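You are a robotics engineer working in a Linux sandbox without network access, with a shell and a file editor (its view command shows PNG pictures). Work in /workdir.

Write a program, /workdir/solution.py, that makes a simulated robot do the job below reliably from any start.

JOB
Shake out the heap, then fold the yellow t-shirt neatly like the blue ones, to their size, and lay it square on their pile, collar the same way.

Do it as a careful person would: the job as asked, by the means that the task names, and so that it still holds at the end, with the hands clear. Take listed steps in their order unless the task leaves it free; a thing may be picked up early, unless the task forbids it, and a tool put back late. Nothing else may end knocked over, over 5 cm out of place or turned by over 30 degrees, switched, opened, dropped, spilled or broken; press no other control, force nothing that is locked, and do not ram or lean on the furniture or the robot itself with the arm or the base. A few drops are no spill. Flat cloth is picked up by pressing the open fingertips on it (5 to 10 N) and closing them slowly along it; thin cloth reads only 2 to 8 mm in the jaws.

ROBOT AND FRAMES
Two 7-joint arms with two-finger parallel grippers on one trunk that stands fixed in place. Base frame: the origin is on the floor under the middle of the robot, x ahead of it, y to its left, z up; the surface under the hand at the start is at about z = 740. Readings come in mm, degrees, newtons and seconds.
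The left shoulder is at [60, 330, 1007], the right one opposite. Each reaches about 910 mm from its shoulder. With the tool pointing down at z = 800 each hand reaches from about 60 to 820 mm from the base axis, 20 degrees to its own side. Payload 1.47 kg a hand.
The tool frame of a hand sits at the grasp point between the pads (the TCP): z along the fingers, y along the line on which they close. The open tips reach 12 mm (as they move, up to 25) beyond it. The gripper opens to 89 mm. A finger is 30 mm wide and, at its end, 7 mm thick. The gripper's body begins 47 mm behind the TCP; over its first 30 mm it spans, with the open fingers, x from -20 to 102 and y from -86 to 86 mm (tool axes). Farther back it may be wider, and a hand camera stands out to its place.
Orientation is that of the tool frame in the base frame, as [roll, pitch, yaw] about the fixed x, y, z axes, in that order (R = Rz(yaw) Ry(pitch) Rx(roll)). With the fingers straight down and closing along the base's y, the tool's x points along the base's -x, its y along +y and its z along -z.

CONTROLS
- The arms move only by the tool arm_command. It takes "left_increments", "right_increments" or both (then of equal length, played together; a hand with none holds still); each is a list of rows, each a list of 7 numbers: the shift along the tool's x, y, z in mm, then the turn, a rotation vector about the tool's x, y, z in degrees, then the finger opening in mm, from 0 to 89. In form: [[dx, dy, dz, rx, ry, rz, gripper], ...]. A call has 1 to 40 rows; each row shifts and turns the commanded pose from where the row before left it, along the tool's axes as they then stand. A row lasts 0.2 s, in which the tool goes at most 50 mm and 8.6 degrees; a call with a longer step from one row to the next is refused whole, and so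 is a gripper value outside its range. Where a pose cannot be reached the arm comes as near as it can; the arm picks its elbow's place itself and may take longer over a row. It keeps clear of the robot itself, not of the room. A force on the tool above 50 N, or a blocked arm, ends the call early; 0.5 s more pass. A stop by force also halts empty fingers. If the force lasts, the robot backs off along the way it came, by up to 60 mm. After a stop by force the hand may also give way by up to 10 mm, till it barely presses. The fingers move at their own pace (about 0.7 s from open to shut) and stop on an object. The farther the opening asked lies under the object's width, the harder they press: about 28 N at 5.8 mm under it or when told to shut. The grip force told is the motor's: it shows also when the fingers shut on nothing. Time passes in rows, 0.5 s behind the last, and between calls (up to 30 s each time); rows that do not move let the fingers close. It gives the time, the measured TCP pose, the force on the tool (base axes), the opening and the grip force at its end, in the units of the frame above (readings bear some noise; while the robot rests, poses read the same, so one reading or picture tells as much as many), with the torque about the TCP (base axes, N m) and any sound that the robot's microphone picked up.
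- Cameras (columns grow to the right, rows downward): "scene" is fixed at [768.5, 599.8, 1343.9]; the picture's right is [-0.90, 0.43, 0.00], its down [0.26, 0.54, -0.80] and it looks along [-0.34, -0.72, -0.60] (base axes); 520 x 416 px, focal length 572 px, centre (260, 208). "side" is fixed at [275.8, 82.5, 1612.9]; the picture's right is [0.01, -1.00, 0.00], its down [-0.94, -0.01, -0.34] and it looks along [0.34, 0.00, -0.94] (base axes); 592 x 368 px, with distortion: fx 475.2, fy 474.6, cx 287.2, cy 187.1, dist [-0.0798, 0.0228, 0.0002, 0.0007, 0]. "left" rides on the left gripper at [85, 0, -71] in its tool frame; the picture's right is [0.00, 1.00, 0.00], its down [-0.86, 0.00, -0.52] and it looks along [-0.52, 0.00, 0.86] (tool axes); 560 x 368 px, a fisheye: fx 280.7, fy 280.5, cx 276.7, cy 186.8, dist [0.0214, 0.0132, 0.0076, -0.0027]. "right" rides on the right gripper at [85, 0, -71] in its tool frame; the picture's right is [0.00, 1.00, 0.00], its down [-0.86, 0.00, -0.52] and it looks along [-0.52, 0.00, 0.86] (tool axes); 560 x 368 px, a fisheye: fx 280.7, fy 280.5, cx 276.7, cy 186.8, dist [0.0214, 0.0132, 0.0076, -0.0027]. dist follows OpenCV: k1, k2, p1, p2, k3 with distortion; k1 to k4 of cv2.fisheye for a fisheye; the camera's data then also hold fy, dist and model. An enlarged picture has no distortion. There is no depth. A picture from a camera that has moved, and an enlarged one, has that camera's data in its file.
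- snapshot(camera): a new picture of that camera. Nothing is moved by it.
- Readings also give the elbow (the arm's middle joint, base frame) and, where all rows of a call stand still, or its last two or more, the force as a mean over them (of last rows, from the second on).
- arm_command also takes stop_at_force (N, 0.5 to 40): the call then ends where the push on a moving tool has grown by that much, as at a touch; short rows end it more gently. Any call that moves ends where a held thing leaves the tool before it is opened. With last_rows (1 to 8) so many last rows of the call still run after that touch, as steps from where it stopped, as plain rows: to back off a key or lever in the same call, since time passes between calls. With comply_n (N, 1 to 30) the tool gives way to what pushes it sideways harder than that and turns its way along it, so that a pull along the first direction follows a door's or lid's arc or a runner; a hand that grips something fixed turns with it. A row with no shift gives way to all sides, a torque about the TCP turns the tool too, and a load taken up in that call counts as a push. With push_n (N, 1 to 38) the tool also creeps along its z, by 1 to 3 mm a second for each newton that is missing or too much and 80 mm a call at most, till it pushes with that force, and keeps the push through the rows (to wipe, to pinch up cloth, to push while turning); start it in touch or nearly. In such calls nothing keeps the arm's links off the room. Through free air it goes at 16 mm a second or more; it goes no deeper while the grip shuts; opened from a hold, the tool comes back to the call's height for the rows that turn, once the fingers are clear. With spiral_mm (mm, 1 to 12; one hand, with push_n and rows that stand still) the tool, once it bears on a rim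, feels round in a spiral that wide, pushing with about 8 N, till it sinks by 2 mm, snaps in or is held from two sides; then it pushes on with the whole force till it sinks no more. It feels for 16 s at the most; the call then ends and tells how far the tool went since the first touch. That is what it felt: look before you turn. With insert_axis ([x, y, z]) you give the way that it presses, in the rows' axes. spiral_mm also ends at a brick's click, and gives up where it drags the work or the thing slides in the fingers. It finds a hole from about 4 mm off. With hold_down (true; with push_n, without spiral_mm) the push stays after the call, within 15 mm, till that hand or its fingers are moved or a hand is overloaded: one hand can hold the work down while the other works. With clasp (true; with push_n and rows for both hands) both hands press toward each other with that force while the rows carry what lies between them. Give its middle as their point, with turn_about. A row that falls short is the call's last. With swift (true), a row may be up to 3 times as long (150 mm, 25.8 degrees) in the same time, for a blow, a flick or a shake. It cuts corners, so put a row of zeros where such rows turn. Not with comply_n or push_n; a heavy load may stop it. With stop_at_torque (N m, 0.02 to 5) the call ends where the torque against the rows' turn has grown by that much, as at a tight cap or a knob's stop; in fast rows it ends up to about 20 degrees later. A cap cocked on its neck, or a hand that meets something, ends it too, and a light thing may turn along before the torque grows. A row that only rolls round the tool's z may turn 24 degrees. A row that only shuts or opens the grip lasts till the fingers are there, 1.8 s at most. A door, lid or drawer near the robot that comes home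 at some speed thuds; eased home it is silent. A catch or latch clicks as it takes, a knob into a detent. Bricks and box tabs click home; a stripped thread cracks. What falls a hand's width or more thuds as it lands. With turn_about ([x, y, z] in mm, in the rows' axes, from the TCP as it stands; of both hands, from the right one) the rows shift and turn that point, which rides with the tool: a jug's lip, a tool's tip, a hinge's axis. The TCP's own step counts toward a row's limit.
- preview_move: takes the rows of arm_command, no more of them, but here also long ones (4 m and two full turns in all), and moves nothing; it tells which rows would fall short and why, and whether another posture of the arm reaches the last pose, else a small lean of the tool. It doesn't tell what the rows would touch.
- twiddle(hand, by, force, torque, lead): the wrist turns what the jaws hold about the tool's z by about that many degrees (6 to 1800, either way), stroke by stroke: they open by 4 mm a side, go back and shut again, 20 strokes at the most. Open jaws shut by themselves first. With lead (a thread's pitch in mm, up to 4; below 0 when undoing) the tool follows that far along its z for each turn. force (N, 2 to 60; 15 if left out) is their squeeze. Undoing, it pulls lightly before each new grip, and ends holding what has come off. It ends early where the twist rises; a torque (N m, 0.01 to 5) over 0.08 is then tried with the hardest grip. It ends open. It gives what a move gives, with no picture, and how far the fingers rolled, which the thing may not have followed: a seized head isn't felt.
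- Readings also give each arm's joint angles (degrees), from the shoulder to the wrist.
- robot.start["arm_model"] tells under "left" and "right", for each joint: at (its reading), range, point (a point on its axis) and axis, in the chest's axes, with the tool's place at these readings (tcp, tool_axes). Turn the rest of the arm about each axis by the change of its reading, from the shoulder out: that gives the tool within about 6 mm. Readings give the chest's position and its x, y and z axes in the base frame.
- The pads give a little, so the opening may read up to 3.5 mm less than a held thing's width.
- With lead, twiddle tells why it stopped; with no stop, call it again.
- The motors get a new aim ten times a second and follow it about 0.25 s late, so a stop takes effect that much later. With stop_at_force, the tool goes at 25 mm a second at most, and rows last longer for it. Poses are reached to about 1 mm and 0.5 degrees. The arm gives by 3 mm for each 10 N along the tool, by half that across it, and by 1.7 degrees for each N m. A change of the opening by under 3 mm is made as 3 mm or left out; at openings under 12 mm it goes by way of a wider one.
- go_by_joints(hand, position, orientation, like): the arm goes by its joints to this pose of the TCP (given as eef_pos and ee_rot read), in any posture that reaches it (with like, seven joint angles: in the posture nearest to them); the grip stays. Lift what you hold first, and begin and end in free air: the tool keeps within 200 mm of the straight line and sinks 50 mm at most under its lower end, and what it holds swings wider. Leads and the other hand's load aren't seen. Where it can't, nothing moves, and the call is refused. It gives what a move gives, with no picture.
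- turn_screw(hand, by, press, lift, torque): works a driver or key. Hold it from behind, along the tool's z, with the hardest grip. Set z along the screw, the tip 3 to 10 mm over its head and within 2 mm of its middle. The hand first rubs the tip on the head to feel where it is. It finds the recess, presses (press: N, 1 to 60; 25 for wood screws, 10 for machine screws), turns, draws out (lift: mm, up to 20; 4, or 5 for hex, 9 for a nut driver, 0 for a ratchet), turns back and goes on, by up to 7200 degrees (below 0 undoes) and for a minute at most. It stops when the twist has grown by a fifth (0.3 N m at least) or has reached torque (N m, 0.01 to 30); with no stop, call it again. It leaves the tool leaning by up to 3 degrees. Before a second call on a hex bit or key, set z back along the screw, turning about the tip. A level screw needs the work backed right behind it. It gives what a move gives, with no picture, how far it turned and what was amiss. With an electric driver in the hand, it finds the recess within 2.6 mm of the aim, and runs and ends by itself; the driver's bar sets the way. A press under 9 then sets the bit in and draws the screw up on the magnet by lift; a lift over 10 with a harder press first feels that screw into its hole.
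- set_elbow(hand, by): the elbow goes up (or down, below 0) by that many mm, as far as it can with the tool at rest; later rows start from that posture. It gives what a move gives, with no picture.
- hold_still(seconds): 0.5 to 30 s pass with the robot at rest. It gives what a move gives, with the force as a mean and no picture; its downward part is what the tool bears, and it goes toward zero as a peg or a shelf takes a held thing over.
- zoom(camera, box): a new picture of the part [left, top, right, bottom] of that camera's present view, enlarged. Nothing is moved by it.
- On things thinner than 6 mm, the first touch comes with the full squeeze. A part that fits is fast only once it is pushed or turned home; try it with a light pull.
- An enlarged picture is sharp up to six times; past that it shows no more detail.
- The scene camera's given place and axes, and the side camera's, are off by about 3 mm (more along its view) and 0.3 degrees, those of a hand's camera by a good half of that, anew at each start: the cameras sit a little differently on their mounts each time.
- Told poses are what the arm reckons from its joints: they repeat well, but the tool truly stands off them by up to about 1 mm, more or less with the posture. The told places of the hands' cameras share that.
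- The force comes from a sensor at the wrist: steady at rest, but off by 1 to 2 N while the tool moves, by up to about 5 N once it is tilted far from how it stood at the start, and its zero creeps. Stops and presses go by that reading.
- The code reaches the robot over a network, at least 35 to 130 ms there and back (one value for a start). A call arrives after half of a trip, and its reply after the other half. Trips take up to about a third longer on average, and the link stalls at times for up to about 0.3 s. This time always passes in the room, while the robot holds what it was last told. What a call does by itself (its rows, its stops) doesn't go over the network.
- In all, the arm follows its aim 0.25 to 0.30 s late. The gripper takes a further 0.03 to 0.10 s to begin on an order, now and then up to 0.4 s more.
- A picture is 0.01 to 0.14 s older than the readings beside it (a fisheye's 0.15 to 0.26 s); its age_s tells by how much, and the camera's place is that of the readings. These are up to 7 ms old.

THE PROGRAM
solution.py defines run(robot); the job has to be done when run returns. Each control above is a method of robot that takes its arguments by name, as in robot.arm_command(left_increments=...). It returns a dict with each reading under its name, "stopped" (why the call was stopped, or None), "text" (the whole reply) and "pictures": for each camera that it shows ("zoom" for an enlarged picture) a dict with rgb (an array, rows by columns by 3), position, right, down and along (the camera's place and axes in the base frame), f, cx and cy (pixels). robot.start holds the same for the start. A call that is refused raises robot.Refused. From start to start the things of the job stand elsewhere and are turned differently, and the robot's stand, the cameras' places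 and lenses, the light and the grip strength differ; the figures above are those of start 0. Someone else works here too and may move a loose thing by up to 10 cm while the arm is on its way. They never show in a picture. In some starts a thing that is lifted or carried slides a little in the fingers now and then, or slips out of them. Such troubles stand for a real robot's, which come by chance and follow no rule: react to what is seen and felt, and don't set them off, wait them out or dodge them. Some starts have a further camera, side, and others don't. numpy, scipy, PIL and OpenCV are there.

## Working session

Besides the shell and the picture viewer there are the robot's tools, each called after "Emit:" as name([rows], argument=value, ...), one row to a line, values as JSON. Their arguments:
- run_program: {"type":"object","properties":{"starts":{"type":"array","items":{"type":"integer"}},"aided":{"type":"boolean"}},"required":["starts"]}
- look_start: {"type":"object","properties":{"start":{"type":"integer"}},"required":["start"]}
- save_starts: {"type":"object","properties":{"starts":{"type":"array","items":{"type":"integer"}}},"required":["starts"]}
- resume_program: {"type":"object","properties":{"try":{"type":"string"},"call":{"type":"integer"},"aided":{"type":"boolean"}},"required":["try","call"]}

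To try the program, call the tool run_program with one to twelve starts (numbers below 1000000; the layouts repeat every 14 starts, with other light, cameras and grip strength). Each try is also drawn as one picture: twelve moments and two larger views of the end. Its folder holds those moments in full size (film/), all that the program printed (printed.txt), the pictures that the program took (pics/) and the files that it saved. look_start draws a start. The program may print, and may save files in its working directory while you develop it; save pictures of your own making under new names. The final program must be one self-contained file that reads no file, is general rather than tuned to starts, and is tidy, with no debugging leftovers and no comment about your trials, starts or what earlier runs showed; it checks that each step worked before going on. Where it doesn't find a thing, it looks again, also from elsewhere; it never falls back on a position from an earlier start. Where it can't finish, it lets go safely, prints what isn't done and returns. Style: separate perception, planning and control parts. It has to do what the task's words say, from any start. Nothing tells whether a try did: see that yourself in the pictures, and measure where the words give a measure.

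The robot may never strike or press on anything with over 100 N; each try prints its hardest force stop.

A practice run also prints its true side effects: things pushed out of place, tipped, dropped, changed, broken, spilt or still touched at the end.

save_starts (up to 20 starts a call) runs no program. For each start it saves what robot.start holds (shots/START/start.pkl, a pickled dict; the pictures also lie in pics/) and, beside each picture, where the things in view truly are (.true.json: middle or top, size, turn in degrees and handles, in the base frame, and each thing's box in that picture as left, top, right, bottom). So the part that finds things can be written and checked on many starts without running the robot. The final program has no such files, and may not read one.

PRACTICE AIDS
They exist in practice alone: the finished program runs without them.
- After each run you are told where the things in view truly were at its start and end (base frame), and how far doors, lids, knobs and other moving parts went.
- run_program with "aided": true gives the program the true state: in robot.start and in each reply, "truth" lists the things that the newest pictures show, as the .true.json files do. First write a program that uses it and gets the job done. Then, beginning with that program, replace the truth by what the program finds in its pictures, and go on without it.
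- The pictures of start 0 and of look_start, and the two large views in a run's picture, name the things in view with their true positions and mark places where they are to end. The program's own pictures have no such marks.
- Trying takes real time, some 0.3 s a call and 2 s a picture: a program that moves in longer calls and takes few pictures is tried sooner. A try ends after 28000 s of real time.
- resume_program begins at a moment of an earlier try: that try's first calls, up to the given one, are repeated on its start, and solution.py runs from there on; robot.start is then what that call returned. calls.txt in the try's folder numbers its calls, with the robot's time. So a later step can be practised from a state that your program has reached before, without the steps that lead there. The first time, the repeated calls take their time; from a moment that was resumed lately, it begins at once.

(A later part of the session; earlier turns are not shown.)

```bash
cd /workdir; cat src/a_head.py src/b_camera.py src/b2_pattern.py
```

```text
"""Shake out the yellow t-shirt, fold it like the blue ones and lay it on their pile.

Lengths are in mm, angles in degrees, forces in N, places in the robot's base frame.
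"""
from collections import namedtuple

import cv2
import numpy as np
from scipy import ndimage
from scipy.spatial import cKDTree
from scipy.spatial.transform import Rotation

HANDS = ("left", "right")
SIDE = {"left": 1, "right": -1}
OTHER = {"left": "right", "right": "left"}
SHOULDER = {"left": np.array([60.0, 330.0, 1007.0]), "right": np.array([60.0, -330.0, 1007.0])}
TABLE_Z = 740.0
OPEN = 89.0
RELEASE = 24.0  # the opening that lets cloth go
TIP = 25.0  # the shut fingers end this far beyond the TCP
FINGER_WIDTH = 30.0
SHAKE_AT = 170.0  # how far along the lane the shirt is shaken


def unit(v):
    v = np.asarray(v, float)
    return v / max(np.linalg.norm(v), 1e-9)


def heading(v):
    return float(np.degrees(np.arctan2(v[1], v[0])))


def toward(angle):
    return np.array([np.cos(np.radians(angle)), np.sin(np.radians(angle))])


def wrap(angle, period=360.0):
    return (angle + period / 2) % period - period / 2


def across(v):
    return np.array([-v[1], v[0]])


def above(xy, height):
    return np.array([xy[0], xy[1], TABLE_Z + height])


# ---------------------------------------------------------------------------------------------
# Perception
# ---------------------------------------------------------------------------------------------

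class View:
    """A picture of a hand's camera (fisheye or enlarged) with the camera's geometry."""

    def __init__(self, picture, gripper=()):
        self.rgb = np.asarray(picture["rgb"])
        self.position = np.asarray(picture["position"], float)
        self.axes = np.array([picture["right"], picture["down"], picture["along"]], float)
        self.focal = np.array([picture["f"], picture.get("fy", picture["f"])], float)
        self.centre = np.array([picture["cx"], picture["cy"]], float)
        self.fisheye = np.asarray(picture["dist"], float) if picture.get("model") == "fisheye" else None
        self.clear = np.ones(self.rgb.shape[:2], np.uint8)
        for corners in gripper:
            outline = np.clip(self.project(corners), -5000, 5000).astype(np.int32)
            cv2.fillConvexPoly(self.clear, cv2.convexHull(outline), 0)

    def project(self, points):
        local = (np.asarray(points, float) - self.position) @ self.axes.T
        if self.fisheye is None:
            scale = 1 / np.maximum(local[..., 2], 1e-3)
        else:
            radius = np.maximum(np.hypot(local[..., 0], local[..., 1]), 1e-9)
            angle = np.arctan2(radius, local[..., 2])
            square = np.minimum(angle, 1.4) ** 2
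            scale = angle * (1 + square * np.polyval(self.fisheye[::-1], square)) / radius
        return local[..., :2] * scale[..., None] * self.focal + self.centre


class Chart:
    """What some views show of a level plane, as a map whose rows go along x and columns along y."""

    def __init__(self, views, z=TABLE_Z + 3, corner=(200.0, -480.0), size=(800, 1280), step=2.0):
        self.corner, self.step = np.asarray(corner, float), step
        x, y = np.meshgrid(*(c + np.arange(0, s, step) for c, s in zip(corner, size)), indexing="ij")
        self.xy = np.stack([x, y], -1)
        points = np.stack([x, y, np.full_like(x, z)], -1)
        self.rgb = np.zeros(x.shape + (3,), np.float32)
        nearest = np.full(x.shape, np.inf)
        for view in views:
            pixels = view.project(points).astype(np.float32)
            distance = np.linalg.norm(self.xy - view.position[:2], axis=-1)
            better = (cv2.remap(view.clear, pixels, None, cv2.INTER_NEAREST) > 0) & (distance < nearest)
            self.rgb[better] = cv2.remap(view.rgb, pixels, None, cv2.INTER_LINEAR)[better]
            nearest[better] = distance[better]
        self.seen = np.isfinite(nearest)
        level = np.log(cv2.GaussianBlur(self.rgb, (0, 0), 0.7) + 4)
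        self.light = level[..., 1]
        warm, yellow = level[..., 0] - level[..., 1], level[..., 1] - level[..., 2]
        self.green = self.seen & (warm < 0.03) & (yellow > 0.1) & (self.light > 3.2)
        mat = [np.median(c[self.green]) for c in (warm, yellow)] if self.green.sum() > 500 else (-0.15, 0.28)
        self.warm, self.yellow = warm - mat[0], yellow - mat[1]  # colours as they differ from the mat's

    def blob(self, mask, least=1500.0):
        """The largest patch of a mask with its holes filled, or None if under `least` square mm."""
        mask = cv2.morphologyEx((mask & self.seen).astype(np.uint8), cv2.MORPH_OPEN, np.ones((3, 3), np.uint8))
        count, labels, stats, _ = cv2.connectedComponentsWithStats(mask)
        if count < 2 or stats[1:, cv2.CC_STAT_AREA].max() * self.step ** 2 < least:
            return None
        return ndimage.binary_fill_holes(labels == 1 + np.argmax(stats[1:, cv2.CC_STAT_AREA]))

    def shirt(self):
        yellow = (self.yellow > 0.42) & (self.warm > 0.15) & (self.yellow > self.warm - 0.05)
        return self.blob(cv2.morphologyEx(yellow.astype(np.uint8), cv2.MORPH_CLOSE, np.ones((3, 3), np.uint8)) > 0)

    def blue(self):
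        return self.blob((self.yellow < -0.3) & (self.warm < 0.13), 8000)

    def outline(self, mask):
        contours, _ = cv2.findContours(mask.astype(np.uint8), cv2.RETR_EXTERNAL, cv2.CHAIN_APPROX_NONE)
        return self.corner + self.step * max(contours, key=len)[:, 0, ::-1]

    def sample(self, values, xy):
        index = np.moveaxis((np.asarray(xy, float) - self.corner) / self.step, -1, 0)
        return ndimage.map_coordinates(values.astype(np.float32), index, order=1, mode="nearest")


def tip_near(chart, mask, point, radius=45.0):
    """For a point on the cloth's outline: the direction that leads from it into the cloth."""
    cloth = chart.xy[mask]
    return unit(cloth[np.linalg.norm(cloth - point, axis=1) < radius].mean(axis=0) - point)


def tips(chart, mask, radius=45.0):
    """The corners that stick out of the cloth's outline, as (point, inward direction, bluntness)."""
    outline = chart.outline(mask)
    reach = int(radius / chart.step)
    disc = cv2.getStructuringElement(cv2.MORPH_ELLIPSE, (2 * reach + 1,) * 2).astype(np.float32)
    blunt = chart.sample(cv2.filter2D(mask.astype(np.float32), -1, disc / disc.sum()), outline)
    blunt = ndimage.gaussian_filter1d(blunt, 1.5, mode="wrap")
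    sharpest = (blunt == ndimage.minimum_filter1d(blunt, reach + 1, mode="wrap")) & (blunt < 0.46)
    return [(outline[i], tip_near(chart, mask, outline[i], radius), float(blunt[i])) for i in np.flatnonzero(sharpest)]


# The right half of a t-shirt that lies flat: u runs across it from the middle, v up from the hem.
PATTERN = {"hem": (160, 0), "armpit": (158, 242), "underarm": (196, 236), "cuff": (238, 316),
           "shoulder": (157, 370), "neck": (50, 418), "nape": (20, 406)}
HALF_WIDTH, LENGTH = PATTERN["hem"][0], PATTERN["neck"][1]


class Frame(namedtuple("Frame", "origin up")):
    """A garment's axes on the table: `up` points to the collar, u to the left of it."""

    def world(self, uv):
        uv = np.asarray(uv, float)
        return self.origin + uv[..., :1] * across(self.up) + uv[..., 1:] * self.up

    def local(self, xy):
        return (np.asarray(xy, float) - self.origin) @ np.array([across(self.up), self.up]).T

    def direction(self, uv):
        return self.world(unit(uv)) - self.origin


def resample(loop, spacing, smooth=0.0):
    """Evenly spaced points of a closed line, with their outward normals."""
    closed = np.vstack([loop, loop[:1]])
    length = np.r_[0, np.cumsum(np.linalg.norm(np.diff(closed, axis=0), axis=1))]
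    stations = np.linspace(0, length[-1], max(8, int(length[-1] / spacing)), endpoint=False)
    points = np.column_stack([np.interp(stations, length, closed[:, k]) for k in (0, 1)])
    soft = ndimage.gaussian_filter1d(points, smooth, axis=0, mode="wrap") if smooth else points
    tangents = np.roll(soft, -1, axis=0) - np.roll(soft, 1, axis=0)
    turning = np.sign(cv2.contourArea(points.astype(np.float32), oriented=True))
    normals = turning * tangents[:, ::-1] * [1, -1]
    return points, normals / np.maximum(np.linalg.norm(normals, axis=1, keepdims=True), 1e-9)


def whole(half):
    half = np.array(half, float)
    return np.vstack([half, half[::-1] * [-1, 1]])


class Match:
    """The pose in which a pattern's outline agrees best with the cloth's, and where it agrees."""

    def __init__(self, chart, mask, pattern=whole(list(PATTERN.values())), guess=None, about=None):
        self.pattern = pattern
        self.uv, self.uv_normals = resample(pattern, 10.0, 0.6)
        self.edge, self.normals = resample(chart.outline(mask), 5.0, 1.5)
        self.tree = cKDTree(np.hstack([self.edge, 22 * self.normals]))
        self.cloth = chart.xy[::4, ::4][mask[::4, ::4]]
        self.area = mask.sum() * chart.step ** 2
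        frames = [self.refined(frame) for frame in ([guess] if guess else self.voted(about))]
        self.frame = max(frames, key=self.merit)
        self.misses = self.pairs(self.frame)[0]

    def voted(self, about, keep=14, cell=12.0):
        """Likely poses: at each turn, edge points that face the same way vote for a shift."""
        edge, normals = self.edge[::2], self.normals[::2]
        low, cells = edge.mean(axis=0) - 30 * cell, 60
        peaks = []
        for angle in range(0, 360, 5) if about is None else heading(about) + np.arange(-25, 26, 5):
            turned = Frame(np.zeros(2), toward(angle))
            i, j = np.nonzero(turned.world(self.uv_normals) @ normals.T > 0.95)
            middles = edge[j] - turned.world(self.uv[i] - [0, LENGTH / 2])
            index = np.clip(((middles - low) / cell).astype(int), 0, cells - 1)
            once = np.unique((i * cells + index[:, 0]) * cells + index[:, 1]) % cells ** 2
            votes = cv2.blur(np.bincount(once, minlength=cells ** 2).reshape(cells, cells).astype(np.float32), (2, 2))
            best = np.unravel_index(np.argmax(votes), votes.shape)
            peaks.append((votes[best], Frame(low + cell * np.array(best) - turned.up * LENGTH / 2, turned.up)))
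        heights = np.array([votes for votes, _ in peaks])
        order = np.argsort(-heights * (heights == ndimage.maximum_filter1d(heights, 3, mode="wrap")), kind="stable")
        return [peaks[k][1] for k in order[:keep]]

    def pairs(self, frame):
        """For each point of the pattern: how far it misses the cloth's edge, and the edge point nearest to it."""
        return self.tree.query(np.hstack([frame.world(self.uv), 22 * (frame.world(self.uv_normals) - frame.origin)]))

    def refined(self, frame):
        for tolerance in (30, 25, 20, 16, 13, 11, 10, 10):
            misses, nearest = self.pairs(frame)
            weights = 1 / (1 + (misses / tolerance) ** 4)
            points, normals = frame.world(self.uv), self.normals[nearest]
            pivot = np.average(points, axis=0, weights=weights)
            arms = (points - pivot) / 200
            rows = np.column_stack([normals, arms[:, 0] * normals[:, 1] - arms[:, 1] * normals[:, 0]])
            errors = np.sum((self.edge[nearest] - points) * normals, axis=1)
            step = np.linalg.solve((rows.T * weights) @ rows + 0.3 * np.eye(3), (rows.T * weights) @ errors)
            offset = frame.origin - pivot
            frame = Frame(frame.origin + step[:2] + step[2] / 200 * across(offset),
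                          toward(heading(frame.up) + np.degrees(step[2] / 200)))
        return frame

    def overhang(self, frame, margin=8.0):
        """The share of the cloth that lies outside the pattern."""
        polygon = self.pattern.astype(np.float32)
        return np.mean([cv2.pointPolygonTest(polygon, tuple(p), True) < -margin for p in frame.local(self.cloth)[::3]])

    def merit(self, frame):
        return np.mean(1 / (1 + (self.pairs(frame)[0] / 11) ** 4)) - 1.5 * self.overhang(frame)

    def agreement(self, uv=None, radius=45.0, tolerance=15.0):
        """The share of the pattern's outline, in all or round a place, along which the cloth's edge runs."""
        near = np.ones(len(self.uv), bool) if uv is None else np.linalg.norm(self.uv - uv, axis=1) < radius
        return float(np.mean(self.misses[near] < tolerance))

    def edge_at(self, uv):
        """The point of the cloth's edge that answers to this point of the pattern's."""
        return self.edge[self.pairs(self.frame)[1][np.argmin(np.linalg.norm(self.uv - uv, axis=1))]]


    def nearest(self, point):
        return self.edge[np.argmin(np.linalg.norm(self.edge - point, axis=1))]
```

```bash
cd /workdir; cat src/c_plan.py
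```

```text
# ---------------------------------------------------------------------------------------------
# Planning: the arms' geometry
# ---------------------------------------------------------------------------------------------

# yaw: where the tool's x (the camera's side) points; lean: the fingers' tilt from straight down, as a level vector
Pose = namedtuple("Pose", "position yaw lean grip")
UPPER_ARM, FOREARM, WRIST_OFFSET, HAND_LENGTH = 297.0, 352.0, 76.0, 246.0
REACH = 628.0  # from the shoulder to the wrist, with the elbow still a little bent
HAND_BALLS = np.array([[0, 0, 0, 28], [0, 32, -60, 40], [0, -32, -60, 40], [85, 0, -71, 32], [45, 0, -105, 38],
                       [0, 0, -120, 52], [0, 0, -185, 52], [0, 0, -250, 58]], float)


def fingers(lean):
    angle = np.radians(np.hypot(*lean))
    return np.append(np.sin(angle) * unit(lean), -np.cos(angle))


def orientation(yaw, lean):
    c, s = toward(yaw)
    return cv2.Rodrigues(np.radians([lean[1], -lean[0], 0.0]))[0] @ np.array([[c, s, 0], [s, -c, 0], [0, 0, -1]])


def bearing(hand, position):
    return heading(np.asarray(position[:2]) - SHOULDER[hand][:2])


def easy_yaw(hand, position, yaw):
    """Among yaw and its repeats, the one nearest to the middle of the wrist's range."""
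    middle = bearing(hand, position)
    return middle + wrap(yaw - middle)


def wrist(hand, pose):
    """The wrist's place, from the shoulder."""
    along = fingers(pose.lean)
    flange = pose.position - HAND_LENGTH * along - SHOULDER[hand]
    return flange - WRIST_OFFSET * unit(flange - (flange @ along) * along)


def strain(hand, pose):
    """Zero for a comfortable pose; grows as the arm has to stretch or the wrist to twist."""
    twist = abs(pose.yaw - bearing(hand, pose.position))
    return 8 * max(0, np.linalg.norm(wrist(hand, pose)) - REACH) + max(0, twist - 115) + 6 * max(0, twist - 145)


def balls(hand, pose, forearm=None):
    """Balls (x, y, z, radius) that cover the hand and the forearm; if that isn't given, the elbow points up."""
    centres = pose.position + HAND_BALLS[:, :3] @ orientation(pose.yaw, pose.lean).T
    if forearm is None:
        joint = wrist(hand, pose)
        line, length = unit(joint), min(np.linalg.norm(joint), UPPER_ARM + FOREARM)
        along = (UPPER_ARM ** 2 - FOREARM ** 2 + length ** 2) / (2 * length)
        elbow = along * line + np.sqrt(max(UPPER_ARM ** 2 - along ** 2, 0)) * unit([0, 0, 1] - line[2] * line)
        forearm = SHOULDER[hand] + [joint, elbow]
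    return np.column_stack([np.vstack([centres, np.linspace(*forearm, 5)]), np.r_[HAND_BALLS[:, 3], 62, 64, 66, 68, 70]])


def clearance(one, other):
    """The least gap between two arms' balls, over the moments (last axis but two) of a move."""
    one, other = one[..., :, None, :], other[..., None, :, :]
    return (np.linalg.norm(one[..., :3] - other[..., :3], axis=-1) - one[..., 3] - other[..., 3]).min(axis=(-1, -2, -3))


def between(a, b, step=48.0, turn=8.3):
    """How many steps it takes from one pose to another."""
    swing = 1.12 * np.hypot(b.yaw - a.yaw, np.linalg.norm(b.lean - a.lean))
    return int(np.ceil(max(1, np.linalg.norm(b.position - a.position) / step, swing / turn)))


def steps(a, b, count):
    return [Pose(*(p + share * (q - p) for p, q in zip(a, b)))._replace(grip=b.grip)
            for share in np.arange(1, count + 1) / count]


class Chain:
    """An arm's joints. Along a path they turn as little as they can, so the posture can be foreseen."""

    def __init__(self, start, hand):
        model, chest = start["arm_model"][hand], np.array(start["chest axes"], float)
        self.hand, self.at = hand, np.array(model["at"], float)
        self.points = start["chest position"] + np.array(model["point"]) @ chest
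        self.axes = np.array([unit(axis) for axis in np.array(model["axis"]) @ chest])
        self.tcp = start["chest position"] + np.array(model["tcp"]) @ chest
        self.tool = (np.array(model["tool_axes"]) @ chest).T
        self.limits = np.array(model["range"], float).T
        self.limits[0, [3, 5]] = 26, 4  # neither a straight elbow nor a straight wrist

    def forward(self, angles):
        turn, shift, points, axes = np.eye(3), np.zeros(3), [], []
        for point, axis, angle in zip(self.points, self.axes, np.radians(angles - self.at)):
            points.append(turn @ point + shift)
            axes.append(turn @ axis)
            turn = turn @ cv2.Rodrigues(axis * angle)[0]
            shift = points[-1] - turn @ point
        return turn @ self.tcp + shift, turn @ self.tool, np.array(points), np.array(axes)

    def follow(self, angles, pose):
        """The joint angles at a pose near the present one, and the joints' places."""
        for _ in range(3):
            tcp, tool, points, axes = self.forward(angles)
            error = np.r_[pose.position - tcp, 200 * cv2.Rodrigues(orientation(pose.yaw, pose.lean) @ tool.T)[0].ravel()]
            jacobian = np.vstack([np.cross(axes, tcp - points).T, 200 * axes.T])
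            angles = angles + np.degrees(jacobian.T @ np.linalg.solve(jacobian @ jacobian.T + 400 * np.eye(6), error))
        return angles, points

    def foresee(self, angles, pose, goals):
        """(the least room in degrees that the joints keep, the balls at each goal) along a route."""
        room, shapes = np.inf, []
        for goal in goals:
            for pose in steps(pose, goal, between(pose, goal, 70.0, 20.0)):
                angles, points = self.follow(angles, pose)
                room = min(room, np.min(angles - self.limits[0]), np.min(self.limits[1] - angles))
            shapes.append(balls(self.hand, goal, points[[5, 3]]))
        return room, np.array(shapes)


def easy_posture(hand, pose):
    """Joint angles with the elbow up, from which the arm can reach out in any direction."""
    return [30.0, 5.0, -15.0, 90.0, 0.0, 80.0, float(SIDE[hand] * (pose.yaw - bearing(hand, pose.position)))]


def reaching(hand, tip, yaw, lean=(0.0, 0.0), grip=0.0):
    """The pose with the fingertips there, leaning as much farther from the shoulder as reaching takes."""
    outward, tried = toward(bearing(hand, tip)), []
    for extra in range(0, 75, 3):
        tilt = lean + extra * outward
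        tried.append(Pose(tip - TIP * fingers(tilt), yaw, tilt, grip))
        if np.linalg.norm(wrist(hand, tried[-1])) <= REACH:
            return tried[-1]
    return min(tried, key=lambda pose: np.linalg.norm(wrist(hand, pose)))


def looking(hand, camera, yaw):
    """The pose in which the hand's camera, at that place, has a clear view of what lies under it."""
    lean = 17 * toward(yaw)
    axes = orientation(yaw, lean)
    return reaching(hand, camera + axes @ ([0, 0, TIP] - HAND_BALLS[3, :3]), yaw, lean, OPEN)


def parked(hand):
    return reaching(hand, np.array([330.0, 480 * SIDE[hand], 1100]), -40.0 * SIDE[hand], grip=OPEN)


# ---------------------------------------------------------------------------------------------
# Planning: pinches and the ways that the hands go with them
# ---------------------------------------------------------------------------------------------

# The fingers meet at `point`. With sweep 1 the finger that `closing` points to stays put, and the other comes to it.
Grasp = namedtuple("Grasp", "point closing opening sweep thickness cost")
# hover, touch, shut: the poses of the pinch; route: the poses that follow it
Plan = namedtuple("Plan", "cost grasp hover touch shut route")


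def tip_grasp(tip, inward):
    return Grasp(tip + 22 * inward, across(inward), 64.0, 0.0, 6.0, 0.0)


def edge_grasps(edge, inward, depth=26.0, thickness=3.0, askew=(0, 15, -15, 30, -30, 50, -50)):
    return [Grasp(edge + depth * inward, toward(heading(inward) + angle), depth + 12, 1.0, thickness,
                  0.5 * abs(angle) + 0.03 * angle ** 2)
            for angle in askew]


def corner_grasps(tip, inward, best, depth=32.0, thickness=3.0):
    """Pinches of a corner from every side; the nearer they close along `best`, the better."""
    grasps = []
    for angle in (-90, -67, -45, -22, 0, 22, 45, 67):
        closing = toward(heading(inward) + angle)
        cost = 0.25 * abs(wrap(heading(closing) - heading(best), 180))
        opening, sweep = (1.9 * depth, 0.0) if abs(angle) > 80 else (0.85 * depth + 12, 1.0)
        grasps.append(Grasp(tip + depth * inward, closing, opening, sweep, thickness, cost))
    return grasps


def pinch_plans(hand, grasps):
    """The ways for one hand to make one of these pinches."""
    for grasp in grasps:
        for side in (90, -90):
            yaw = easy_yaw(hand, grasp.point, heading(grasp.closing) + side)
            for tilt in (0, 10, -10, 20, -20, 30, 40):
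                lean = tilt * toward(yaw)
                corner = FINGER_WIDTH / 2 * np.sin(np.radians(tilt))
                tip = above(grasp.point + 0.6 * corner * toward(yaw), grasp.thickness + abs(corner))
                shut = Pose(tip - TIP * fingers(lean), yaw, lean, 0.0)
                start = tip - np.append(grasp.sweep * grasp.opening / 2 * grasp.closing, 0)
                length = np.interp(grasp.opening, (0, 40, 50, 64, OPEN), (TIP, 23.6, 22, 19.5, 12))
                touch = Pose(start - (length + 2) * fingers(lean), yaw, lean, grasp.opening)
                hover = touch._replace(position=touch.position - 60 * fingers(lean))
                cost = grasp.cost + 0.6 * abs(tilt) + max(strain(hand, pose) for pose in (hover, touch, shut))
                yield Plan(cost, grasp, hover, touch, shut, [])


def with_routes(hand, grasps, routes, keep=40):
    """Pinch plans, cheapest first, each completed by the (cost, poses) that routes(hand, plan) offers."""
    plans = sorted(pinch_plans(hand, grasps), key=lambda plan: plan.cost)[:keep]
    plans = [plan._replace(cost=plan.cost + cost + max((strain(hand, pose) for pose in poses), default=0), route=poses)
             for plan in plans if plan.cost < plans[0].cost + 120 for cost, poses in routes(hand, plan)]
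    return sorted(plans, key=lambda plan: plan.cost)


def stay(hand, plan):
    return [(0.0, [])]


def poses_of(plan):
    return [plan.hover, plan.touch, plan.shut, *plan.route]


def best_plans(options, foresee, margin=30.0):
    """(cost, {hand: plan}) for the cheapest plans that the joints can follow and that keep the arms apart."""
    costs = [np.array([plan.cost for plan in plans]) for plans in options.values()]
    shapes = [np.array([[balls(hand, pose) for pose in poses_of(plan)] for plan in plans], np.float32)
              for hand, plans in options.items()]
    crowding, checked = {}, set()
    while True:
        totals = costs[0] if len(costs) == 1 else costs[0][:, None] + costs[1]
        for row, extra in crowding.items():
            totals[row] += extra
        best = np.unravel_index(np.argmin(totals), totals.shape)
        if len(best) == 2 and best[0] not in crowding:
            crowding[best[0]] = 4 * np.maximum(0, margin - clearance(shapes[0][best[0]], shapes[1]))
        elif len(checked) > 40 or checked >= set(enumerate(best)):
            return float(totals[best]), {hand: options[hand][k] for hand, k in zip(options, best)}
        else:
            for (which, k), hand in zip(enumerate(best), options):
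                if (which, k) not in checked:
                    checked.add((which, k))
                    room, shapes[which][k] = foresee(hand, poses_of(options[hand][k]))
                    costs[which][k] += min(400, 10 * max(0, 14 - room))
                    crowding.pop(best[0], None)


def two_handed(one, other, routes, foresee):
    """The best plans for taking both sets of grasps, whichever hand takes which.

    routes(left's point, right's point) gives the function that offers the ways on from there.
    """
    results = []
    for left, right in ((one, other), (other, one)):
        if left[0].point[1] > right[0].point[1] - 130:
            ways = routes(left[0].point, right[0].point)
            options = {"left": with_routes("left", left, ways), "right": with_routes("right", right, ways)}
            results.append(best_plans(options, foresee))
    D.log("costs", [r[0] for r in results])  # dbg
    return min(results, key=lambda result: result[0])


def letting_go(hand, pose, away):
    """Poses that open the fingers and draw them off the cloth in the direction `away`."""
    tip = pose.position + TIP * fingers(pose.lean)
    return [pose._replace(grip=RELEASE),
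            reaching(hand, tip + np.append(38 * away, 4), pose.yaw, pose.lean, RELEASE),
            reaching(hand, tip + np.append(42 * away, 75), pose.yaw, pose.lean / 2, RELEASE)]


def fold_routes(point, onward, thickness):
    """Routes that turn the pinched part over the line through `point`; `onward` is the way it goes."""
    def routes(hand, plan):
        start, lean = plan.grasp.point, plan.shut.lean
        radius = (point - start) @ onward
        sideways = lean - (lean @ onward) * onward
        for end_tilt in (32, 16, 0):
            poses = []
            for share, rise in ((0.17, 0.5), (0.5, 0.82), (0.8, 0.6), (1.0, 0.0)):
                tip = above(start + (2 * radius - 2) * share * onward, max(rise * radius, 0) * 0.92 + (thickness + 9) * share)
                poses.append(reaching(hand, tip, plan.shut.yaw, (1 - share) * lean + share * (sideways - end_tilt * onward)))
            yield 0.7 * (32 + poses[-1].lean @ onward), poses + letting_go(hand, poses[-1], onward)
    return lambda left, right: routes


def holding(hand, lane, yaw, span, along, height, tilt=0.0):
    """One hand's pose when both hold the cloth stretched across the lane."""
    return reaching(hand, above(lane.world([SIDE[hand] * span / 2, along]), height), yaw, tilt * lane.up)


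def fling(hang, end, way):
    """(along, height, tilt, rows) of a swing that throws hanging cloth out, lands it at its farthest and trails it back.

    The hands end at `end` along the lane, going along it (way 1) or back (-1).
    """
    far = end - way * (hang + 41)
    if X["fling"] == "slow":
        swing = [(far + way * 285, hang + 70, 0, None), (far - way * 15, hang + 75, 0, 7), (far + way * 25, hang - 20, 0, 3)]
    else:
        swing = [(far + way * (275 if X["fling"] == "mid" else 350), hang + 60, 8, None), (far, hang + 70, 8, 4),
                 (far + way * 5, hang + 70, 8, 1), (far + way * 45, hang - 90, 8, 2)]
    trail = [(end - way * 215, 140, 15, 7), (end - way * 85, 50, 25, 5), (end, 14, 32, 4)]
    return [(along, height, -way * tilt if k >= len(swing) or way < 0 else 0, rows)
            for k, (along, height, tilt, rows) in enumerate(swing + trail)]


def laying(hand, lane, yaw, span, stations, way):
    poses = [holding(hand, lane, yaw, span, *station[:3]) for station in stations]
    return poses + letting_go(hand, poses[-1], way * lane.up)


def spread_routes(lane, stations, way):
    """Routes that lift cloth by two points till it hangs free over the lane, then lay it down."""
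    def for_points(left, right):
        span, turn = np.linalg.norm(left - right), wrap(heading(across(lane.up)) - heading(left - right))

        def routes(hand, plan):
            yaw = plan.shut.yaw + turn
            along, height = stations[0][:2]
            halfway = Frame(((left + right) / 2 + lane.world([0, along])) / 2, toward(heading(lane.up) - turn / 2))
            yield 0.3 * abs(turn), [reaching(hand, above(plan.grasp.point, 110), plan.shut.yaw, plan.shut.lean),
                                    holding(hand, halfway, yaw - turn / 2, span, 0, height / 2 + 60),
                                    *laying(hand, lane, yaw, span, stations, way)]
        return routes
    return for_points
```

```bash
cd /workdir; cat src/d_control.py src/z_debug.py
```

```text
# ---------------------------------------------------------------------------------------------
# Control
# ---------------------------------------------------------------------------------------------

class Setback(Exception):
    """A step did not come out as planned."""


class Arms:
    """Moves of both hands, given as poses in the base frame."""

    def __init__(self, robot):
        self.robot = robot
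        self.reading = robot.start
        self.chains = {hand: Chain(D.model(robot.start), hand) for hand in HANDS}
        self.grip = {hand: OPEN for hand in HANDS}
        self.aim = {}  # the poses last asked for, which the readings lag behind
        self.grip = {h: 0.0 if robot.start[h + "_finger_gap"] < 15 else min(OPEN, robot.start[h + "_finger_gap"]) for h in HANDS}  # dbg

    def axes(self, hand):
        return Rotation.from_euler("xyz", self.reading[hand + "_ee_rot"], degrees=True).as_matrix()

    def position(self, hand):
        return np.array(self.reading[hand + "_eef_pos"], float)

    def tip(self, hand):
        return self.position(hand) + TIP * self.axes(hand)[:, 2]

    def force(self, hand):
        return np.array(self.reading[hand + "_wrist_force"], float)

    def gap(self, hand):
        return self.reading[hand + "_finger_gap"]

    def pose(self, hand):
        if hand in self.aim:
            return self.aim[hand]
        axes, position = self.axes(hand), self.position(hand)
        lean = unit(axes[:2, 2]) * np.degrees(np.arccos(np.clip(-axes[2, 2], -1, 1)))
        yaw = heading((orientation(0, lean) * [1, -1, -1]).T @ axes[:, 0])
        by_wrist = bearing(hand, position) + SIDE[hand] * self.reading[hand + "_joint angles"][6]
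        return Pose(position, by_wrist + wrap(yaw - by_wrist), lean, self.grip[hand])

    def foresee(self, hand, goals):
        return self.chains[hand].foresee(np.array(self.reading[hand + "_joint angles"], float), self.pose(hand), goals)

    def path(self, legs, step=48.0, turn=8.3):
        """Both hands' poses, row by row, through the legs; a leg reads {hand: pose}, and may give its "rows"."""
        rows = {hand: [self.pose(hand)] for hand in HANDS}
        for leg in legs:
            ends = {hand: (rows[hand][-1], leg.get(hand, rows[hand][-1])) for hand in HANDS}
            count = max(leg.get("rows") or 1, *(between(*end, step, turn) for end in ends.values()))
            for hand, end in ends.items():
                rows[hand] += steps(*end, count)
        return rows

    def move(self, legs, step=48.0, turn=8.3, **options):
        """Goes through the legs; raises Setback if a hand is stopped or falls short."""
        rows = {hand: poses for hand, poses in self.path(legs, step, turn).items() if any(hand in leg for leg in legs)}
        increments = {}
        for hand, poses in rows.items():
            axes = [orientation(pose.yaw, pose.lean) for pose in poses]
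            increments[hand] = [[*map(float, axes[i].T @ (poses[i + 1].position - poses[i].position)),
                                 *map(float, Rotation.from_matrix(axes[i].T @ axes[i + 1]).as_rotvec(degrees=True)),
                                 float(poses[i + 1].grip)] for i in range(len(poses) - 1)]
        for first in range(0, len(next(iter(increments.values()))), 40):
            part = {hand: increments[hand][first:first + 40] for hand in increments}
            self.reading = self.robot.arm_command(**{hand + "_increments": part[hand] for hand in part}, **options)
            self.grip.update({hand: part[hand][-1][6] for hand in part})
            if self.reading["stopped"]:
                break
        self.aim = {}
        D.moved(self, rows, options)  # dbg
        miss = max(np.linalg.norm(poses[-1].position - self.position(hand)) for hand, poses in rows.items())
        if self.reading["stopped"] or miss > 22:
            raise Setback(self.reading["stopped"] or "a hand fell short")
        if "push_n" not in options and "out of reach" not in self.reading["text"]:
            self.aim = {hand: poses[-1] for hand, poses in rows.items()}

    def follow(self, routes, rows=(), **options):
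        """Moves along {hand: poses}, the hands in step; `rows` gives the least number of rows to each pose."""
        legs = [dict(zip(routes, poses)) for poses in zip(*routes.values())]
        for leg, count in zip(legs, rows):
            leg["rows"] = count
        self.move(legs, **options)

    def travel(self, goals, settle=False):
        """A quick move through free air: both hands at once, or in turn where they would meet."""
        ways = [[goals]]
        for hand in goals:
            rest = {other: pose for other, pose in goals.items() if other != hand}
            ways += [[{hand: goals[hand]}, rest], [{hand: parked(hand)}, rest, {hand: goals[hand]}]]

        def rank(legs):
            rows = self.path(legs, 110.0, 20.0)
            gap = clearance(*(np.array([balls(hand, pose) for pose in rows[hand][1:]]) for hand in HANDS))
            return len(rows["left"]) + max(0, 25 - gap)
        self.move([leg for leg in min(ways, key=rank) if leg] + [{}] * settle, 110.0, 20.0, swift=True)

    def withdraw(self, goals):
        """Takes empty hands up to these poses, and brings the arms back to an easy posture."""
        waiting = sorted(goals, key=lambda hand: -self.position(hand)[0])
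        for hand in waiting * 2:
            goal = goals[hand]
            if hand in waiting:
                turn = Rotation.from_matrix(orientation(goal.yaw, goal.lean)).as_euler("xyz", degrees=True)
                try:
                    self.reading = self.robot.go_by_joints(hand=hand, position=goal.position.tolist(),
                                                           orientation=turn.tolist(), like=easy_posture(hand, goal))
                    self.aim = {}
                    D.moved(self, {hand: [goal]}, {"joints": 1})  # dbg
                    waiting.remove(hand)
                except self.robot.Refused as why:
                    D.log("REFUSED", hand, str(why)[:300])  # dbg
                    continue
        self.travel(goals, settle=True)

    def descend(self, plans):
        """From the plans' hovering poses to their touching poses, the last part slowly."""
        self.follow({hand: [plan.touch._replace(position=plan.touch.position + rise * unit(plan.hover.position - plan.touch.position))
                            for rise in (22, 8, 0)] for hand, plan in plans.items()})

    def pinch(self, plans):
        """Presses the open fingertips on the cloth and closes them along it."""
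        self.travel({hand: plan.hover for hand, plan in plans.items()})
        self.descend(plans)
        routes = {}
        for hand, plan in plans.items():
            pose, grasp = self.pose(hand), plan.grasp
            sweep = np.append(grasp.sweep * grasp.opening / 2 * grasp.closing, 0)
            shares = np.linspace(0, 1, 8 if any(other.grasp.sweep for other in plans.values()) else 3)
            routes[hand] = [pose._replace(position=pose.position + share * sweep, grip=(1 - share) * grasp.opening)
                            for share in shares]
        self.follow(routes, push_n=7)
        self.check_hold(plans)

    def check_hold(self, hands):
        for hand in hands:
            if self.gap(hand) < 0.8:
                raise Setback(f"the {hand} hand holds no cloth")

    def gripper_parts(self, hand):
        """Corner points of boxes round the fingers and the palm, which hide part of the hand's picture."""
        half = self.gap(hand) / 2
        boxes = [((-18, 18), (s * (half - 3), s * (half + 16)), (-40, 27 - half / 3.6)) for s in (1, -1)]
        boxes += [((-20, 20), (s * (half - 12), s * 95), (-70, -22)) for s in (1, -1)]
        boxes += [((-25, 25), (-70, 70), (-75, -48))]
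        return [self.position(hand) + np.array(np.meshgrid(*box)).reshape(3, -1).T @ self.axes(hand).T for box in boxes]

    def view(self, hand):
        return View(self.robot.snapshot(camera=hand)["pictures"][hand], self.gripper_parts(hand))

    def close_up(self, hand, view, points):
        """An enlarged picture of the part of the hand's present view that holds these points."""
        pixels = view.project(points)
        limit = np.array(view.rgb.shape[1::-1])
        box = [*np.clip(pixels.min(axis=0), 0, limit - 20), *np.clip(pixels.max(axis=0), 20, limit)]
        picture = self.robot.zoom(camera=hand, box=[int(v) for v in box])["pictures"]["zoom"]
        return View(picture, self.gripper_parts(hand))

import time, json, pickle
class D:
    T0 = time.time(); n = 0; arms = None; calls = 0
    @classmethod
    def log(c, *a):
        t = c.arms.reading["t"] if c.arms else 0
        def f(x):
            if isinstance(x, (np.ndarray, list, tuple)):
                return "[" + ",".join(f(v) for v in x) + "]"
            if isinstance(x, dict):
                return "{" + " ".join(f"{k}:{f(v)}" for k, v in x.items()) + "}"
            if isinstance(x, (float, np.floating)):
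                return f"{x:.0f}" if abs(x) >= 20 else f"{x:.2f}".rstrip("0").rstrip(".")
            return str(x)
        with open("log.txt", "a") as o:
            o.write(f"{t:6.1f} {time.time() - c.T0:5.0f}s " + " ".join(f(x) for x in a) + "\n")
    @classmethod
    def truth(c):
        th = c.arms.reading.get("truth") or []
        th = th["things"] if isinstance(th, dict) else th
        for t in th:
            if "yellow" in t["name"]:
                return t
    @classmethod
    def moved(c, arms, rows, options):
        c.arms = arms
        out = []; bad = False
        for h in rows:
            p = arms.pose(h)
            err = np.linalg.norm(rows[h][-1].position - p.position)
            bad |= err > 12
            out += [h[0].upper(), p.position, "y", round(p.yaw), "l", np.round(p.lean).astype(int), "g", arms.gap(h), "F", arms.force(h)] + (["ERR", err] if err > 5 else [])
        t = c.truth()
        c.log("  mv", len(next(iter(rows.values()))) - 1, "".join(k[0] for k in options), *out, arms.reading["stopped"] or "", *(["|", t["own_corners"], t["neck"], t["lies_open"], t["top_z"]] if t else []))
        with open("joints.txt", "a") as o:
            o.write(json.dumps([arms.reading["t"]] + [arms.reading[h + k] for h in HANDS for k in ("_eef_pos", "_ee_rot", "_elbow", "_joint angles")]) + "\n")
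        std = ("left_", "right_", "chest", "t:", "left joints", "right joints", "truth", "stops so far")
        extra = [l for l in arms.reading.get("text", "").split("\n") if l.strip() and not l.startswith(std)]
        if extra or bad:
            c.log("  tx", " | ".join(extra)[:500], *([arms.reading[h + k] for h in HANDS for k in ("_joint angles", "_elbow")] if bad else []))
    @classmethod
    def chart(c, chart, name, marks=(), lines=(), mask=None):
        im = np.clip(chart.rgb, 0, 255).astype(np.uint8)[:, :, ::-1].copy()
        px = lambda p: tuple(int(round(v)) for v in ((np.asarray(p[:2]) - chart.corner) / chart.step)[::-1])
        if mask is not None:
            cv2.drawContours(im, cv2.findContours(mask.astype(np.uint8), cv2.RETR_EXTERNAL, cv2.CHAIN_APPROX_NONE)[0], -1, (255, 0, 255), 1)
        for l in lines:
            cv2.polylines(im, [np.array([px(p) for p in l])], False, (255, 255, 0), 1)
        for m in marks:
            cv2.circle(im, px(m), 4, (0, 0, 255), 1)
        im = im[::-1, ::-1].copy()
        c.n += 1
        cv2.putText(im, f"{c.n} {name} t={c.arms.reading['t'] if c.arms else 0}", (5, 16), 0, 0.55, (255, 255, 255), 1)
        cv2.imwrite(f"d{c.n:02d}_{name}.jpg", im)

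    @classmethod
    def plans(c, name, cost, plans):
        for h, p in plans.items():
            c.log("PLAN", name, cost, h, "at", p.grasp.point, "closing", round(heading(p.grasp.closing)), "sweep", p.grasp.sweep, "open", p.grasp.opening, "yaw", round(p.shut.yaw), "lean", np.round(p.shut.lean).astype(int), "cost", p.cost, "end lean", np.round(p.route[-1].lean).astype(int) if p.route else "")
    STARTS = [[577.6, 334.5], [418.1, 198.2], [393.4, 244.0], [446.4, 289.3], [429.8, 170.6], [436.9, 153.1], [443.9, 131.2], [416.5, 202.5], [425.0, 254.9], [436.4, 308.0], [441.8, 137.6], [478.4, 268.0], [447.5, 291.9], [428.4, 175.8]]
    @classmethod
    def layout(c, robot):
        return int(np.argmin(np.linalg.norm(np.array(c.STARTS) - robot.start["left_eef_pos"][:2], axis=1)))
    @classmethod
    def variant(c, robot):
        n = c.layout(robot)
        v = VARIANT(n)
        c.log("layout", n, v)
        return v
    MODEL = {"arm_model": {"left": {"at": [112.67, -52.47, -84.51, 100.71, -52.23, 87.76, -145.37], "range": [[-175.0, 175.0], [-116.0, 118.0], [-175.0, 175.0], [-3.0, 181.0], [-175.0, 175.0], [-95.0, 178.0], [-175.0, 175.0]], "point": [[60.0, 330.0, 0.0], [60.0, 330.0, 0.0], [149.6, 544.4, 178.5], [196.6, 521.4, 182.5], [514.9, 377.0, 216.7], [514.9, 377.0, 216.7], [577.6, 334.1, 119.8]], "axis": [[0.0, 0.0, -1.0], [0.9227, -0.3854, 0.0], [-0.3056, -0.7317, -0.6092], [0.3221, 0.5227, -0.7894], [-0.8236, 0.5659, 0.0386], [0.5663, 0.8242, 0.0009], [-0.0009, -0.0005, 1.0]], "slides": [False, False, False, False, False, False, False], "tcp": [577.7, 334.1, -30.0], "tool_axes": [[-1.0, -0.0024, -0.0009], [-0.0024, 1.0, 0.0005], [0.0009, 0.0005, -1.0]]}, "right": {"at": [18.54, -0.33, 5.09, 116.4, 0.01, 63.84, -156.4], "range": [[-175.0, 175.0], [-116.0, 118.0],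 [-175.0, 175.0], [-3.0, 181.0], [-175.0, 175.0], [-95.0, 178.0], [-175.0, 175.0]], "point": [[60.0, -330.0, 0.0], [60.0, -330.0, 0.0], [58.4, -330.5, 293.0], [106.5, -309.5, 293.3], [419.6, -172.6, 212.4], [419.6, -172.6, 212.4], [489.3, -142.1, 115.5]], "axis": [[0.0, 0.0, 1.0], [-0.3179, 0.9481, 0.0], [-0.0055, -0.0018, 1.0], [-0.4008, 0.9162, -0.0005], [0.823, 0.3598, -0.4396], [-0.4008, 0.9162, -0.0004], [0.0015, 0.0002, -1.0]], "slides": [False, False, False, False, False, False, False], "tcp": [489.6, -142.1, -34.3], "tool_axes": [[-1.0, -0.0005, -0.0015], [-0.0005, 1.0, 0.0002], [0.0015, 0.0002, -1.0]]}}, "chest position": [-0.0, 0.1, 1007.1], "chest axes": [[1.0, 0.0004, 0.0], [-0.0004, 1.0, 0.0], [0.0, 0.0, 1.0]]}
    @classmethod
    def model(c, start):
        return start if "arm_model" in start else c.MODEL
```

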